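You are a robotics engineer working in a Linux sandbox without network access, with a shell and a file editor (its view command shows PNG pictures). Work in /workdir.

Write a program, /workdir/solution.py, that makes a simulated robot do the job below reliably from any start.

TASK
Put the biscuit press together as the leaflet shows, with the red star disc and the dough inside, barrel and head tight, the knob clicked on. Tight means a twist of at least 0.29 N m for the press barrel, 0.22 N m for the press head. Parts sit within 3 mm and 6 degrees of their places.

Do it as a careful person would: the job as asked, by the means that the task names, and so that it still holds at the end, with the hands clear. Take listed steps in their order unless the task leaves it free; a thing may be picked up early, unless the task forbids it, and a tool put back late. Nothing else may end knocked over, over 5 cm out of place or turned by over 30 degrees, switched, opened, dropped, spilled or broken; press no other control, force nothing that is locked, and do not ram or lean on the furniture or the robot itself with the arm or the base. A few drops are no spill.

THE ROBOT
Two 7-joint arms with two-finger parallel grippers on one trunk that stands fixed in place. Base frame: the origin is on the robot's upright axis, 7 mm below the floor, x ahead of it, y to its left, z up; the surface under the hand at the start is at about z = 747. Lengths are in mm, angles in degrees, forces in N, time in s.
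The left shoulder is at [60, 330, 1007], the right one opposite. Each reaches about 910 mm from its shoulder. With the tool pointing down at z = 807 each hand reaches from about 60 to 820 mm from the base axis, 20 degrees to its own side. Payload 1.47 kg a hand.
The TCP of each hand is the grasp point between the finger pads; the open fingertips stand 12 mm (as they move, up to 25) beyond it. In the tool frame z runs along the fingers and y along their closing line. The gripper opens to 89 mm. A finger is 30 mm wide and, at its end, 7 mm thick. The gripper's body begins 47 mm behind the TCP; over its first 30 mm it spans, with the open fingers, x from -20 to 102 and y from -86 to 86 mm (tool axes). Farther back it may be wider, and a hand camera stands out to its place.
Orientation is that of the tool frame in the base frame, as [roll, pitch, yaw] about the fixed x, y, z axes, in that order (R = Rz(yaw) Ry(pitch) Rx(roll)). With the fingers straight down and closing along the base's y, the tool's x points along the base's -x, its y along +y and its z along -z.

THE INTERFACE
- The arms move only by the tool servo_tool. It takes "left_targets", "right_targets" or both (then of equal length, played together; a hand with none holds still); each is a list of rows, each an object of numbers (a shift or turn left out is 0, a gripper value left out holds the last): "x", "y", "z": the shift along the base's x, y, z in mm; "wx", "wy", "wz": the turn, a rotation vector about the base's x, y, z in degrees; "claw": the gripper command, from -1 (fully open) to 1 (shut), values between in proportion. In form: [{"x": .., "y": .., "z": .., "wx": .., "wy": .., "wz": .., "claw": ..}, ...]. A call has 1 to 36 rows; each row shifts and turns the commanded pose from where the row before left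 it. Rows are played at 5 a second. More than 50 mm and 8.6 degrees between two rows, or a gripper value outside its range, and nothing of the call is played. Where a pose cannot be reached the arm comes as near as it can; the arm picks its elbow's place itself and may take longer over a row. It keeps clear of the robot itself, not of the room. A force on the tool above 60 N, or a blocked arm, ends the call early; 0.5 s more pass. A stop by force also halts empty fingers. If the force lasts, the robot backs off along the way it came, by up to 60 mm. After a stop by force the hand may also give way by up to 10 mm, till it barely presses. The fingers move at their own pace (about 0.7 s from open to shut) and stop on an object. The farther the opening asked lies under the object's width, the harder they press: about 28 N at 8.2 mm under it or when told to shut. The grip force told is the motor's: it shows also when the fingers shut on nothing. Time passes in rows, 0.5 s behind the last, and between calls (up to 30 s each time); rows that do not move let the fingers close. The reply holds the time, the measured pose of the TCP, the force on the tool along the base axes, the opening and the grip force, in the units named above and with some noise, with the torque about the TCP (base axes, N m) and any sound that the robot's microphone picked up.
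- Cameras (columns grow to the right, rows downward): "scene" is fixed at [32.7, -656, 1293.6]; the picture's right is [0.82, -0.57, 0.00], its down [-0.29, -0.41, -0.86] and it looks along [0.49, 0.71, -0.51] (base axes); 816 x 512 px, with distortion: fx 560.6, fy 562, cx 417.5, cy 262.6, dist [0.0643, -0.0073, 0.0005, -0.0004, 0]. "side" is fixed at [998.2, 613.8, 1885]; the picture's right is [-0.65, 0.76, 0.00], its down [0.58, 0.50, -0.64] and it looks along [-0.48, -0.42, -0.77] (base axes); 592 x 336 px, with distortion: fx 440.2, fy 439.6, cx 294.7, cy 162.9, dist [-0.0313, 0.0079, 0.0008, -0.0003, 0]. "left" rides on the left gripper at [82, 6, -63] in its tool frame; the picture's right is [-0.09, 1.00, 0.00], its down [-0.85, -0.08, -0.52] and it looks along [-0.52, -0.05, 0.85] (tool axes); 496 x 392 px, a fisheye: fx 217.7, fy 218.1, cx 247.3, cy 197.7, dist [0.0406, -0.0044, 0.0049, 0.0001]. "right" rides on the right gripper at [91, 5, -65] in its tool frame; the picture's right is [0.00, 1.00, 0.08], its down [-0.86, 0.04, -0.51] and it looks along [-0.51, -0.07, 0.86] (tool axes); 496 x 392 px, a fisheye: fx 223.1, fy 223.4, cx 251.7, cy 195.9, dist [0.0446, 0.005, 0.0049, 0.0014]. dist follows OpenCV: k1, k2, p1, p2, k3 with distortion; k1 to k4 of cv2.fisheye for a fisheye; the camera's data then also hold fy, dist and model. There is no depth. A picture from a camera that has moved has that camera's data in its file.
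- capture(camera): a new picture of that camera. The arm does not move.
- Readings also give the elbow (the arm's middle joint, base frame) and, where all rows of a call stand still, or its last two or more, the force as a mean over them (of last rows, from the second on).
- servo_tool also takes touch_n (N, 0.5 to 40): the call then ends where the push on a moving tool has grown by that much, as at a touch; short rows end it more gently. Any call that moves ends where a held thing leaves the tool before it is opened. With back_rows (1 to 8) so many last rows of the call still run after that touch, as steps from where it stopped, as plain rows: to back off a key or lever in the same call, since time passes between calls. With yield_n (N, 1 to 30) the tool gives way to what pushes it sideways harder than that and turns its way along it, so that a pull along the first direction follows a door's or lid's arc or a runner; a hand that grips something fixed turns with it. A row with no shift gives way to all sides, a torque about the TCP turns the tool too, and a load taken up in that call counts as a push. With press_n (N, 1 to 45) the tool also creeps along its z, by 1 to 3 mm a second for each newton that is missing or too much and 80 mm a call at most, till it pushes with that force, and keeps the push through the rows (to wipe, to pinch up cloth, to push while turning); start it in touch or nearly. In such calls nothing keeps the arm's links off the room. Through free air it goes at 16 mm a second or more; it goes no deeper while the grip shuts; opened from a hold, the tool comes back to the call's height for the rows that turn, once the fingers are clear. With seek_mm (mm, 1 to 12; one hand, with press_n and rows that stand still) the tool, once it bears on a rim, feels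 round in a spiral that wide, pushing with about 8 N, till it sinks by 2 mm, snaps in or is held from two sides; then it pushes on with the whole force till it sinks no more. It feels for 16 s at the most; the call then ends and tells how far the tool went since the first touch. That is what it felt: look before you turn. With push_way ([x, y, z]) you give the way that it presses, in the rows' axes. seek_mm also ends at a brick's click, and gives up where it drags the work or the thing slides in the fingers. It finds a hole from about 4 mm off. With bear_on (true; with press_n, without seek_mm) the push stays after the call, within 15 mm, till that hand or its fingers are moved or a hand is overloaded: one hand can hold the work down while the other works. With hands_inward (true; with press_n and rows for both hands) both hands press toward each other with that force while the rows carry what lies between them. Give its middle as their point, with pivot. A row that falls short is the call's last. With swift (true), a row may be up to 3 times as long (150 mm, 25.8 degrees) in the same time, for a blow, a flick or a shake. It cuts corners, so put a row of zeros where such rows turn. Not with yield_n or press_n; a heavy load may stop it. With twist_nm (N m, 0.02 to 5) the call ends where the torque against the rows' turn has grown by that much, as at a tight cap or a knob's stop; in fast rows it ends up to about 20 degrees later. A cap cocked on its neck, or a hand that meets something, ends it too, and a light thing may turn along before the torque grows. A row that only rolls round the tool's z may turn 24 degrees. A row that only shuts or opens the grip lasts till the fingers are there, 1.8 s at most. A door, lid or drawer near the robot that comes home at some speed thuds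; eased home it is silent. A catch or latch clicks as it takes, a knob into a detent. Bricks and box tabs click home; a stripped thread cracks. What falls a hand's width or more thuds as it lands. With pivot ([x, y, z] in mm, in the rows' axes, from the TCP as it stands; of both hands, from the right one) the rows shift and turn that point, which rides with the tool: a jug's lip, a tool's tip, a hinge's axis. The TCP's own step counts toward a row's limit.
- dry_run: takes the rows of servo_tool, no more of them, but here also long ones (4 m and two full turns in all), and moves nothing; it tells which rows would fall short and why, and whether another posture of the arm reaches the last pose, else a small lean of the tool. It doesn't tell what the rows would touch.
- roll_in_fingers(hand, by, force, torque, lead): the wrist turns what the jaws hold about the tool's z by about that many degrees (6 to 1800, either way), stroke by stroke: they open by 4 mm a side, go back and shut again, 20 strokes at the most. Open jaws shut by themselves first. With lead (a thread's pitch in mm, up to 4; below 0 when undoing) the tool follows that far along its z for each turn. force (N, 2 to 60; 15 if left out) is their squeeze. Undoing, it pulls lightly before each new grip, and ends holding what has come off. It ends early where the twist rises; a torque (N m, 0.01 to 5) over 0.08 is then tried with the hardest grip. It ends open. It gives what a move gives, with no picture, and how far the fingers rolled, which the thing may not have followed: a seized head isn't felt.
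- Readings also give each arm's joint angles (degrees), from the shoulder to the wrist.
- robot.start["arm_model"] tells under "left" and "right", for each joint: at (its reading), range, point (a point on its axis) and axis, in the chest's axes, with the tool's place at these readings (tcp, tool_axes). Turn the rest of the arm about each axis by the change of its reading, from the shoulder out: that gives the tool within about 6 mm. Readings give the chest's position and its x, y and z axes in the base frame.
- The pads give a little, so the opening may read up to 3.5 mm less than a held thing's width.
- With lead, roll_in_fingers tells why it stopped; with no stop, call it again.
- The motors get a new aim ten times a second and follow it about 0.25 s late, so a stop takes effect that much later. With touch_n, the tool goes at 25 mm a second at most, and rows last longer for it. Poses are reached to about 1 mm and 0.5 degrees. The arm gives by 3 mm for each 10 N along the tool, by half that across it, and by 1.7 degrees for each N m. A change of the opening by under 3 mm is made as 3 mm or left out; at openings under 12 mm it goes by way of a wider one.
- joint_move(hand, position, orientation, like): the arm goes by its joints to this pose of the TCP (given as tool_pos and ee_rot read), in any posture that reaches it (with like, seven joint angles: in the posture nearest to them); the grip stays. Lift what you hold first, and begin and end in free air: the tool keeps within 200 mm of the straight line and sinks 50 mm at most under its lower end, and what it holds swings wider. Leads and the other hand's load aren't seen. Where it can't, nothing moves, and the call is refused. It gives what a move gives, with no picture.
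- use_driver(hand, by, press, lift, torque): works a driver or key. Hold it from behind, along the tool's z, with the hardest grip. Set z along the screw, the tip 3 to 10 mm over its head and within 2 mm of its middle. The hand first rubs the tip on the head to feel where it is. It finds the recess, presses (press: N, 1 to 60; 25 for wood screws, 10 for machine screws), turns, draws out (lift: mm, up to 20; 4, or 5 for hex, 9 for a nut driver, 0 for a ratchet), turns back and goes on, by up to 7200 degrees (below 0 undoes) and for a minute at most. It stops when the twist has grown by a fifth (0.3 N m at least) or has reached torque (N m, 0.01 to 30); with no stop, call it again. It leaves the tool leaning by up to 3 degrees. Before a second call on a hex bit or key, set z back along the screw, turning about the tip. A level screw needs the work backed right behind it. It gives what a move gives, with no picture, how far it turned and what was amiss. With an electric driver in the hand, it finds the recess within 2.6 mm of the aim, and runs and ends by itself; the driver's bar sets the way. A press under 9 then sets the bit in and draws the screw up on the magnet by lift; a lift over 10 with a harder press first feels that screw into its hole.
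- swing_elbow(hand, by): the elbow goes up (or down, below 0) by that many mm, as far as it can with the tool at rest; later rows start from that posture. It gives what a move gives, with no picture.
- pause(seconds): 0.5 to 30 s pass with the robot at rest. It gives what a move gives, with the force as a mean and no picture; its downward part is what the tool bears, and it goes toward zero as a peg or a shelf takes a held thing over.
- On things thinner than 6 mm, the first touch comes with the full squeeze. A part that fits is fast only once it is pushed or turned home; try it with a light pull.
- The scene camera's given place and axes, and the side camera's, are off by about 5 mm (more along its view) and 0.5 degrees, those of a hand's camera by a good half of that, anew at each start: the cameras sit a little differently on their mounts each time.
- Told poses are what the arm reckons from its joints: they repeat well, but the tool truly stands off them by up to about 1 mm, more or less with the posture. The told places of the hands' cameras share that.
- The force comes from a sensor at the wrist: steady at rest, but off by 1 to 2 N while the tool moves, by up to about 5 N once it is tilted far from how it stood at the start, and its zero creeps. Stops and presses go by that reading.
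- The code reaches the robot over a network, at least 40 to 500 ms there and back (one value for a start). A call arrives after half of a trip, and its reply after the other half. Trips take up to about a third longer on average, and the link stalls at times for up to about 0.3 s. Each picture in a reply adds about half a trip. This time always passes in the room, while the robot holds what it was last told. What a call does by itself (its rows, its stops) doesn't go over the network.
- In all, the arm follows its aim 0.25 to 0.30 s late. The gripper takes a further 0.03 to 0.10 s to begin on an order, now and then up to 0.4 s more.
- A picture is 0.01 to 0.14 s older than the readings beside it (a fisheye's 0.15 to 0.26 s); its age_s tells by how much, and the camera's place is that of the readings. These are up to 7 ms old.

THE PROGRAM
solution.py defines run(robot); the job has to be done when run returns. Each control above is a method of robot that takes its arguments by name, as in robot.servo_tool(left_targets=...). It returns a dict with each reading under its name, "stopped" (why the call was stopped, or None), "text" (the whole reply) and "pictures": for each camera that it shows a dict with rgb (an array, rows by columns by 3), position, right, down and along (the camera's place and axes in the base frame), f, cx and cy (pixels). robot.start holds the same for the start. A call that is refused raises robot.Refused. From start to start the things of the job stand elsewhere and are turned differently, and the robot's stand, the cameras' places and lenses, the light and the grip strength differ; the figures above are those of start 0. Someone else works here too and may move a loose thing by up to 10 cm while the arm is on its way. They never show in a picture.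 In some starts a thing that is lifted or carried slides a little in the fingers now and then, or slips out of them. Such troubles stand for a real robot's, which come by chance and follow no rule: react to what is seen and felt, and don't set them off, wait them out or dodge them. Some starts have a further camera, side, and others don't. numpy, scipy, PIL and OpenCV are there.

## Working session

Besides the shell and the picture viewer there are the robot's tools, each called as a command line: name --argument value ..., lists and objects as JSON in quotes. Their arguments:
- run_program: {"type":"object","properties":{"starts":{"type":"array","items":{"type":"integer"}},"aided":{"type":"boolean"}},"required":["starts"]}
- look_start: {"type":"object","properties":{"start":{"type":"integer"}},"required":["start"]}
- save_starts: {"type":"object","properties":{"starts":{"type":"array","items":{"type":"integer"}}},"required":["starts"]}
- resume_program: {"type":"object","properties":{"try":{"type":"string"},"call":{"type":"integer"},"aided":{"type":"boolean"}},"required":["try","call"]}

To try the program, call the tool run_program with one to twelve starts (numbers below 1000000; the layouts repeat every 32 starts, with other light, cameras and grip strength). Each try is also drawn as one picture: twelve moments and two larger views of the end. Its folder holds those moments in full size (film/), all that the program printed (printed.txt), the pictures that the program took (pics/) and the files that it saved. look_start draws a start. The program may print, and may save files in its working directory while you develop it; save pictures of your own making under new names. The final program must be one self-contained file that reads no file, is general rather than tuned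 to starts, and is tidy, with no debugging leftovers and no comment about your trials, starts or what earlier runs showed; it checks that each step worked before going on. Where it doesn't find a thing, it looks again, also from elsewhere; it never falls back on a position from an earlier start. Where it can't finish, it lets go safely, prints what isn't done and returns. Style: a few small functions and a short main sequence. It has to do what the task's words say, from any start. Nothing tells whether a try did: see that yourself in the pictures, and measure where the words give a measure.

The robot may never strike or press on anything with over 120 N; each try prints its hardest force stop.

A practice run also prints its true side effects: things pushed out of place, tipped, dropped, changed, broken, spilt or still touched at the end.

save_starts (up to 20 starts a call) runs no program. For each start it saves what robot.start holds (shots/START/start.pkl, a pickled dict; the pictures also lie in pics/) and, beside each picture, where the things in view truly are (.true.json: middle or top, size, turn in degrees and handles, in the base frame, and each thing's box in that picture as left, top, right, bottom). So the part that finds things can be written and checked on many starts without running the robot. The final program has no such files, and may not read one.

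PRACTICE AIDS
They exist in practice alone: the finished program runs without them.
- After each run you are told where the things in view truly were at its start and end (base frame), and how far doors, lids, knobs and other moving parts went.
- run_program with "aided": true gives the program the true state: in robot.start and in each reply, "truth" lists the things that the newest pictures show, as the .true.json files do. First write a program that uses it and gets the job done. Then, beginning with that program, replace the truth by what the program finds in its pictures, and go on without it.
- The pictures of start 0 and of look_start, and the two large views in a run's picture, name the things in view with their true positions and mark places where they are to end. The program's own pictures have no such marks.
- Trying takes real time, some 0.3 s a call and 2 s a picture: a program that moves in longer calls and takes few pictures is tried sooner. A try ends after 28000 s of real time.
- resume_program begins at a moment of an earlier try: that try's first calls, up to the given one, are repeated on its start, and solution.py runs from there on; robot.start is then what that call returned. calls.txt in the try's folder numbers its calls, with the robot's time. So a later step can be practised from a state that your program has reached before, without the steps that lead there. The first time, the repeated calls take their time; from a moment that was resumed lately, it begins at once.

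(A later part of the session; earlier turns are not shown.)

run_program --starts '[217,249,219,220,221,222,223]'

```text
start 217: the program ran to its end; ended at 1347 s after 753 calls; force stops 0; side effects: none; picture: runs/093_start217/film.png
truly, at the start (base frame, mm): press foot ring middle [407.0, -39.0, 757.0], turned 74.0 degrees; star disc middle [456.0, 386.0, 774.0], turned 40.0 degrees; sealing ring middle [524.0, 317.0, 773.0], turned -104.0 degrees; dough log middle [611.0, 390.0, 785.0], turned -144.0 degrees; plunger middle [440.0, -265.0, 808.0], turned 130.0 degrees; stop collar middle [632.0, -355.0, 752.0], turned -52.0 degrees; press barrel middle [713.0, 375.0, 774.0], turned -44.0 degrees; press head middle [594.0, -238.0, 767.0], turned -6.0 degrees; plunger knob middle [370.0, -310.0, 773.0], turned 30.0 degrees; diamond disc middle [442.0, 327.0, 774.0], turned -104.0 degrees; plunger stand middle [502.0, -261.0, 756.0], turned -101.0 degrees; disc stand middle [540.0, 363.0, 759.0], turned -104.0 degrees; flower disc middle [469.0, 439.0, 774.0], turned -104.0 degrees
truly, at the end (base frame, mm): press foot ring middle [408.0, -48.0, 757.0], turned 77.0 degrees; star disc middle [407.0, -49.0, 757.0], turned 42.0 degrees; sealing ring middle [407.0, -49.0, 760.0], turned -104.0 degrees; dough log middle [407.0, -49.0, 784.0], turned -139.0 degrees; plunger middle [408.0, -48.0, 859.0], turned 130.0 degrees; stop collar middle [408.0, -48.0, 873.0], turned -91.0 degrees; press barrel middle [408.0, -48.0, 811.0], turned 85.0 degrees; press head middle [408.0, -48.0, 857.0], turned 32.0 degrees; plunger knob middle [408.0, -48.0, 912.0], turned 30.0 degrees; diamond disc middle [442.0, 327.0, 774.0], turned -104.0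 degrees; flower disc middle [469.0, 439.0, 774.0], turned -104.0 degrees; disc stand middle [540.0, 363.0, 759.0], turned -104.0 degrees; plunger stand middle [502.0, -261.0, 756.0], turned -101.0 degrees
set the barrel on: it did not fit that way
set the barrel on: it was not where it had been
The barrel took a twist of 0.52 N m.
The head took a twist of 0.35 N m.
The press is put together.

start 249: the program ran to its end; ended at 1267 s after 817 calls; force stops 1, the hardest at 79 N; side effects: none; picture: runs/093_start249/film.png
truly, at the start (base frame, mm): press foot ring middle [407.0, -39.0, 757.0], turned 74.0 degrees; star disc middle [456.0, 386.0, 774.0], turned 40.0 degrees; sealing ring middle [524.0, 317.0, 773.0], turned -104.0 degrees; dough log middle [611.0, 390.0, 785.0], turned -144.0 degrees; plunger middle [440.0, -265.0, 808.0], turned 130.0 degrees; stop collar middle [632.0, -355.0, 752.0], turned -52.0 degrees; press barrel middle [711.0, 375.0, 774.0], turned -55.0 degrees; press head middle [594.0, -238.0, 767.0], turned -6.0 degrees; plunger knob middle [370.0, -310.0, 773.0], turned 30.0 degrees; plunger stand middle [502.0, -261.0, 756.0], turned -101.0 degrees; diamond disc middle [442.0, 327.0, 774.0], turned -104.0 degrees; flower disc middle [469.0, 439.0, 774.0], turned -104.0 degrees; disc stand middle [540.0, 363.0, 759.0], turned -104.0 degrees
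truly, at the end (base frame, mm): press foot ring middle [406.0, -51.0, 757.0], turned 75.0 degrees; star disc middle [406.0, -52.0, 757.0], turned 40.0 degrees; sealing ring middle [406.0, -52.0, 760.0], turned -108.0 degrees; dough log middle [405.0, -51.0, 784.0], turned -135.0 degrees; plunger middle [406.0, -52.0, 859.0], turned 147.0 degrees; stop collar middle [406.0, -51.0, 873.0], turned -112.0 degrees; press barrel middle [406.0, -51.0, 811.0], turned -7.0 degrees; press head middle [406.0, -51.0, 857.0], turned 30.0 degrees; plunger knob middle [406.0, -52.0, 912.0], turned 30.0 degrees; diamond disc middle [442.0, 327.0, 774.0], turned -104.0 degrees; flower disc middle [469.0, 439.0, 774.0], turned -104.0 degrees; disc stand middle [540.0, 363.0, 759.0], turned -104.0 degrees; plunger stand middle [502.0, -261.0, 756.0], turned -101.0 degrees
keep the barrel from rolling: the fingers did not get round it
set the barrel on: it did not fit that way
The barrel took a twist of 0.48 N m.
put the plunger in: it did not fit that way
The head took a twist of 0.37 N m.
The press is put together.

start 219: the program ran to its end; ended at 1353 s after 699 calls; force stops 0; side effects: none; picture: runs/093_start219/film.png
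truly, at the start (base frame, mm): press foot ring middle [488.0, -50.0, 759.0], turned 119.0 degrees; star disc middle [466.0, 276.0, 776.0], turned -111.0 degrees; sealing ring middle [523.0, 203.0, 774.0], turned 79.0 degrees; dough log middle [646.0, 238.0, 786.0], turned 100.0 degrees; plunger middle [485.0, -286.0, 795.0], turned 47.0 degrees; stop collar middle [329.0, -331.0, 753.0], turned -42.0 degrees; press barrel middle [649.0, 110.0, 778.0], turned 17.0 degrees; press head middle [500.0, -533.0, 769.0], turned -127.0 degrees; plunger knob middle [330.0, -269.0, 759.0], turned 156.0 degrees; plunger stand middle [467.0, -464.0, 758.0], turned -103.0 degrees; diamond disc middle [442.0, 226.0, 776.0], turned -112.0 degrees; biscuit press leaflet middle [799.0, -260.0, 879.0], turned -104.0 degrees; disc stand middle [543.0, 248.0, 760.0], turned -112.0 degrees; flower disc middle [485.0, 334.0, 776.0], turned -112.0 degrees
truly, at the end (base frame, mm): press foot ring middle [487.0, -58.0, 759.0], turned 121.0 degrees; star disc middle [487.0, -58.0, 758.0], turned -110.0 degrees; sealing ring middle [487.0, -58.0, 762.0], turned 80.0 degrees; dough log middle [487.0, -58.0, 785.0], turned 33.0 degrees; plunger middle [487.0, -58.0, 860.0], turned 47.0 degrees; stop collar middle [487.0, -59.0, 874.0], turned -85.0 degrees; press barrel middle [487.0, -58.0, 812.0], turned 166.0 degrees; press head middle [487.0, -58.0, 858.0], turned 5.0 degrees; plunger knob middle [487.0, -58.0, 912.0], turned 156.0 degrees; flower disc middle [485.0, 334.0, 776.0], turned -112.0 degrees; diamond disc middle [442.0, 226.0, 776.0], turned -112.0 degrees; plunger stand middle [467.0, -464.0, 758.0], turned -103.0 degrees; disc stand middle [543.0, 248.0, 760.0], turned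 -112.0 degrees
set the barrel on: it did not fit that way
The barrel took a twist of 0.56 N m.
The head took a twist of 0.39 N m.
The press is put together.

start 220: the program ran to its end; ended at 1383 s after 804 calls; force stops 0; side effects: none; picture: runs/093_start220/film.png
truly, at the start (base frame, mm): press foot ring middle [580.0, 101.0, 758.0], turned 14.0 degrees; star disc middle [362.0, 321.0, 774.0], turned 125.0 degrees; sealing ring middle [457.0, 311.0, 773.0], turned 115.0 degrees; dough log middle [444.0, 199.0, 771.0], turned 16.0 degrees; plunger middle [513.0, -291.0, 809.0], turned 168.0 degrees; stop collar middle [407.0, -277.0, 767.0], turned 50.0 degrees; press barrel middle [518.0, 400.0, 782.0], turned -152.0 degrees; press head middle [651.0, -329.0, 753.0], turned 2.0 degrees; plunger knob middle [570.0, -187.0, 758.0], turned 47.0 degrees; diamond disc middle [383.0, 270.0, 774.0], turned -67.0 degrees; plunger stand middle [477.0, -299.0, 757.0], turned -98.0 degrees; flower disc middle [338.0, 375.0, 774.0], turned -67.0 degrees; disc stand middle [442.0, 357.0, 759.0], turned -67.0 degrees; biscuit press leaflet middle [815.0, 7.0, 878.0], turned -95.0 degrees
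truly, at the end (base frame, mm): press foot ring middle [427.0, -1.0, 758.0], turned 10.0 degrees; star disc middle [427.0, -1.0, 757.0], turned 100.0 degrees; sealing ring middle [427.0, -2.0, 761.0], turned 78.0 degrees; dough log middle [427.0, -3.0, 785.0], turned 20.0 degrees; plunger middle [427.0, -2.0, 860.0], turned 160.0 degrees; stop collar middle [427.0, -2.0, 874.0], turned 32.0 degrees; press barrel middle [427.0, -1.0, 812.0], turned -87.0 degrees; press head middle [427.0, -1.0, 858.0], turned -162.0 degrees; plunger knob middle [427.0, -2.0, 913.0], turned 70.0 degrees; flower disc middle [338.0, 375.0, 774.0], turned -67.0 degrees; diamond disc middle [383.0, 270.0, 774.0], turned -67.0 degrees; disc stand middle [442.0, 357.0, 759.0], turned -67.0 degrees; plunger stand middle [477.0, -299.0, 757.0], turned -98.0 degrees
set the barrel on: it did not fit that way
The barrel took a twist of 0.50 N m.
the dough: it slipped from the fingers
put the dough in: it was not in its place
The head took a twist of 0.57 N m.
The press is put together.

start 221: the program ran to its end; ended at 1254 s after 729 calls; force stops 0; side effects: none; picture: runs/093_start221/film.png
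truly, at the start (base frame, mm): press foot ring middle [444.0, -143.0, 753.0], turned -59.0 degrees; star disc middle [360.0, 225.0, 770.0], turned 89.0 degrees; sealing ring middle [442.0, 158.0, 769.0], turned 61.0 degrees; dough log middle [436.0, 294.0, 782.0], turned -20.0 degrees; plunger middle [563.0, -218.0, 807.0], turned 107.0 degrees; stop collar middle [633.0, -352.0, 763.0], turned 93.0 degrees; press barrel middle [502.0, 131.0, 778.0], turned 23.0 degrees; press head middle [526.0, -328.0, 764.0], turned 49.0 degrees; plunger knob middle [462.0, -250.0, 769.0], turned -80.0 degrees; diamond disc middle [355.0, 162.0, 770.0], turned -99.0 degrees; disc stand middle [451.0, 207.0, 754.0], turned -99.0 degrees; flower disc middle [374.0, 281.0, 770.0], turned -99.0 degrees; plunger stand middle [521.0, -302.0, 752.0], turned -88.0 degrees; biscuit press leaflet middle [771.0, 36.0, 872.0], turned -81.0 degrees
truly, at the end (base frame, mm): press foot ring middle [420.0, -8.0, 753.0], turned -67.0 degrees; star disc middle [421.0, -8.0, 753.0], turned 78.0 degrees; sealing ring middle [421.0, -8.0, 756.0], turned 96.0 degrees; dough log middle [420.0, -9.0, 781.0], turned -23.0 degrees; plunger middle [420.0, -8.0, 859.0], turned 107.0 degrees; stop collar middle [420.0, -9.0, 874.0], turned 95.0 degrees; press barrel middle [420.0, -8.0, 809.0], turned -56.0 degrees; press head middle [420.0, -8.0, 858.0], turned -82.0 degrees; plunger knob middle [420.0, -8.0, 915.0], turned -80.0 degrees; flower disc middle [375.0, 280.0, 770.0], turned -99.0 degrees; plunger stand middle [521.0, -302.0, 752.0], turned -88.0 degrees; diamond disc middle [355.0, 162.0, 770.0], turned -99.0 degrees; disc stand middle [451.0, 206.0, 754.0], turned -99.0 degrees
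The barrel took a twist of 0.52 N m.
The head took a twist of 0.56 N m.
The press is put together.

start 222: the program ran to its end; ended at 1123 s after 677 calls; force stops 0; side effects: none; picture: runs/093_start222/film.png
truly, at the start (base frame, mm): press foot ring middle [540.0, -4.0, 763.0], turned -14.0 degrees; star disc middle [418.0, 272.0, 779.0], turned 96.0 degrees; sealing ring middle [511.0, 248.0, 777.0], turned 88.0 degrees; dough log middle [525.0, 155.0, 766.0], turned 12.0 degrees; plunger middle [559.0, -411.0, 800.0], turned -110.0 degrees; stop collar middle [602.0, -232.0, 772.0], turned 61.0 degrees; press barrel middle [484.0, 347.0, 787.0], turned -170.0 degrees; press head middle [672.0, -296.0, 773.0], turned -15.0 degrees; plunger knob middle [487.0, -271.0, 778.0], turned 53.0 degrees; diamond disc middle [434.0, 217.0, 779.0], turned -78.0 degrees; flower disc middle [410.0, 329.0, 779.0], turned -78.0 degrees; disc stand middle [507.0, 291.0, 763.0], turned -78.0 degrees; plunger stand middle [571.0, -251.0, 762.0], turned -71.0 degrees
truly, at the end (base frame, mm): press foot ring middle [544.0, -13.0, 763.0], turned -27.0 degrees; star disc middle [544.0, -13.0, 762.0], turned 53.0 degrees; sealing ring middle [544.0, -13.0, 765.0], turned 59.0 degrees; dough log middle [544.0, -13.0, 790.0], turned 84.0 degrees; plunger middle [544.0, -13.0, 867.0], turned -111.0 degrees; stop collar middle [544.0, -13.0, 882.0], turned 54.0 degrees; press barrel middle [544.0, -13.0, 818.0], turned 26.0 degrees; press head middle [544.0, -13.0, 866.0], turned -176.0 degrees; plunger knob middle [544.0, -13.0, 922.0], turned 53.0 degrees; flower disc middle [410.0, 329.0, 779.0], turned -78.0 degrees; diamond disc middle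 [434.0, 217.0, 779.0], turned -78.0 degrees; disc stand middle [507.0, 291.0, 763.0], turned -78.0 degrees; plunger stand middle [571.0, -251.0, 762.0], turned -71.0 degrees
The barrel took a twist of 0.46 N m.
The head took a twist of 0.35 N m.
The press is put together.

start 223: the program ran to its end; ended at 2680 s after 1658 calls; force stops 0; side effects: none; picture: runs/093_start223/film.png
truly, at the start (base frame, mm): press foot ring middle [417.0, 287.0, 757.0], turned 9.0 degrees; star disc middle [280.0, 460.0, 775.0], turned 102.0 degrees; sealing ring middle [356.0, 413.0, 773.0], turned 70.0 degrees; dough log middle [338.0, 496.0, 786.0], turned -80.0 degrees; plunger middle [453.0, -124.0, 810.0], turned -175.0 degrees; stop collar middle [302.0, -271.0, 767.0], turned -179.0 degrees; press barrel middle [533.0, 475.0, 775.0], turned -55.0 degrees; press head middle [546.0, -293.0, 764.0], turned 167.0 degrees; plunger knob middle [346.0, -45.0, 758.0], turned -85.0 degrees; disc stand middle [367.0, 459.0, 759.0], turned -91.0 degrees; biscuit press leaflet middle [702.0, 37.0, 877.0], turned -84.0 degrees; diamond disc middle [278.0, 404.0, 775.0], turned -91.0 degrees; flower disc middle [281.0, 516.0, 775.0], turned -91.0 degrees; plunger stand middle [430.0, -211.0, 756.0], turned -90.0 degrees
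truly, at the end (base frame, mm): press foot ring middle [445.0, -5.0, 757.0], turned 9.0 degrees; star disc middle [447.0, -5.0, 757.0], turned 121.0 degrees; sealing ring middle [446.0, -5.0, 760.0], turned 53.0 degrees; dough log middle [446.0, -5.0, 784.0], turned -80.0 degrees; plunger middle [445.0, -5.0, 861.0], turned -177.0 degrees; stop collar middle [445.0, -5.0, 875.0], turned -137.0 degrees; press barrel middle [445.0, -5.0, 812.0], turned 61.0 degrees; press head middle [445.0, -5.0, 859.0], turned 140.0 degrees; plunger knob middle [445.0, -5.0, 915.0], turned -52.0 degrees; diamond disc middle [278.0, 404.0, 775.0], turned -91.0 degrees; disc stand middle [367.0, 459.0, 759.0], turned -91.0 degrees; flower disc middle [281.0, 516.0, 775.0], turned -91.0 degrees; plunger stand middle [430.0, -215.0, 756.0], turned -90.0 degrees
put the star disc in: the fingers did not get round it
put the star disc in: the fingers did not get round it
put the star disc in: the fingers did not get round it
put the star disc in: the fingers did not get round it
put the star disc in: it was not where it had been
put the star disc in: it was not where it had been
The barrel took a twist of 0.46 N m.
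put the plunger in: there was no room to take it
put the plunger in: there was no room to take it
put the plunger in: there was no room to take it
put the plunger in: it was not where it had been
put the plunger in: there was no room to take it
put the plunger in: there was no room to take it
put the plunger in: the fingers did not get round it
put the plunger in: there was no room to take it
put the plunger in: it was not where it had been
put the plunger in: it was not where it had been
The head took a twist of 0.41 N m.
set the knob on: it was not where it had been
The press is put together.
```

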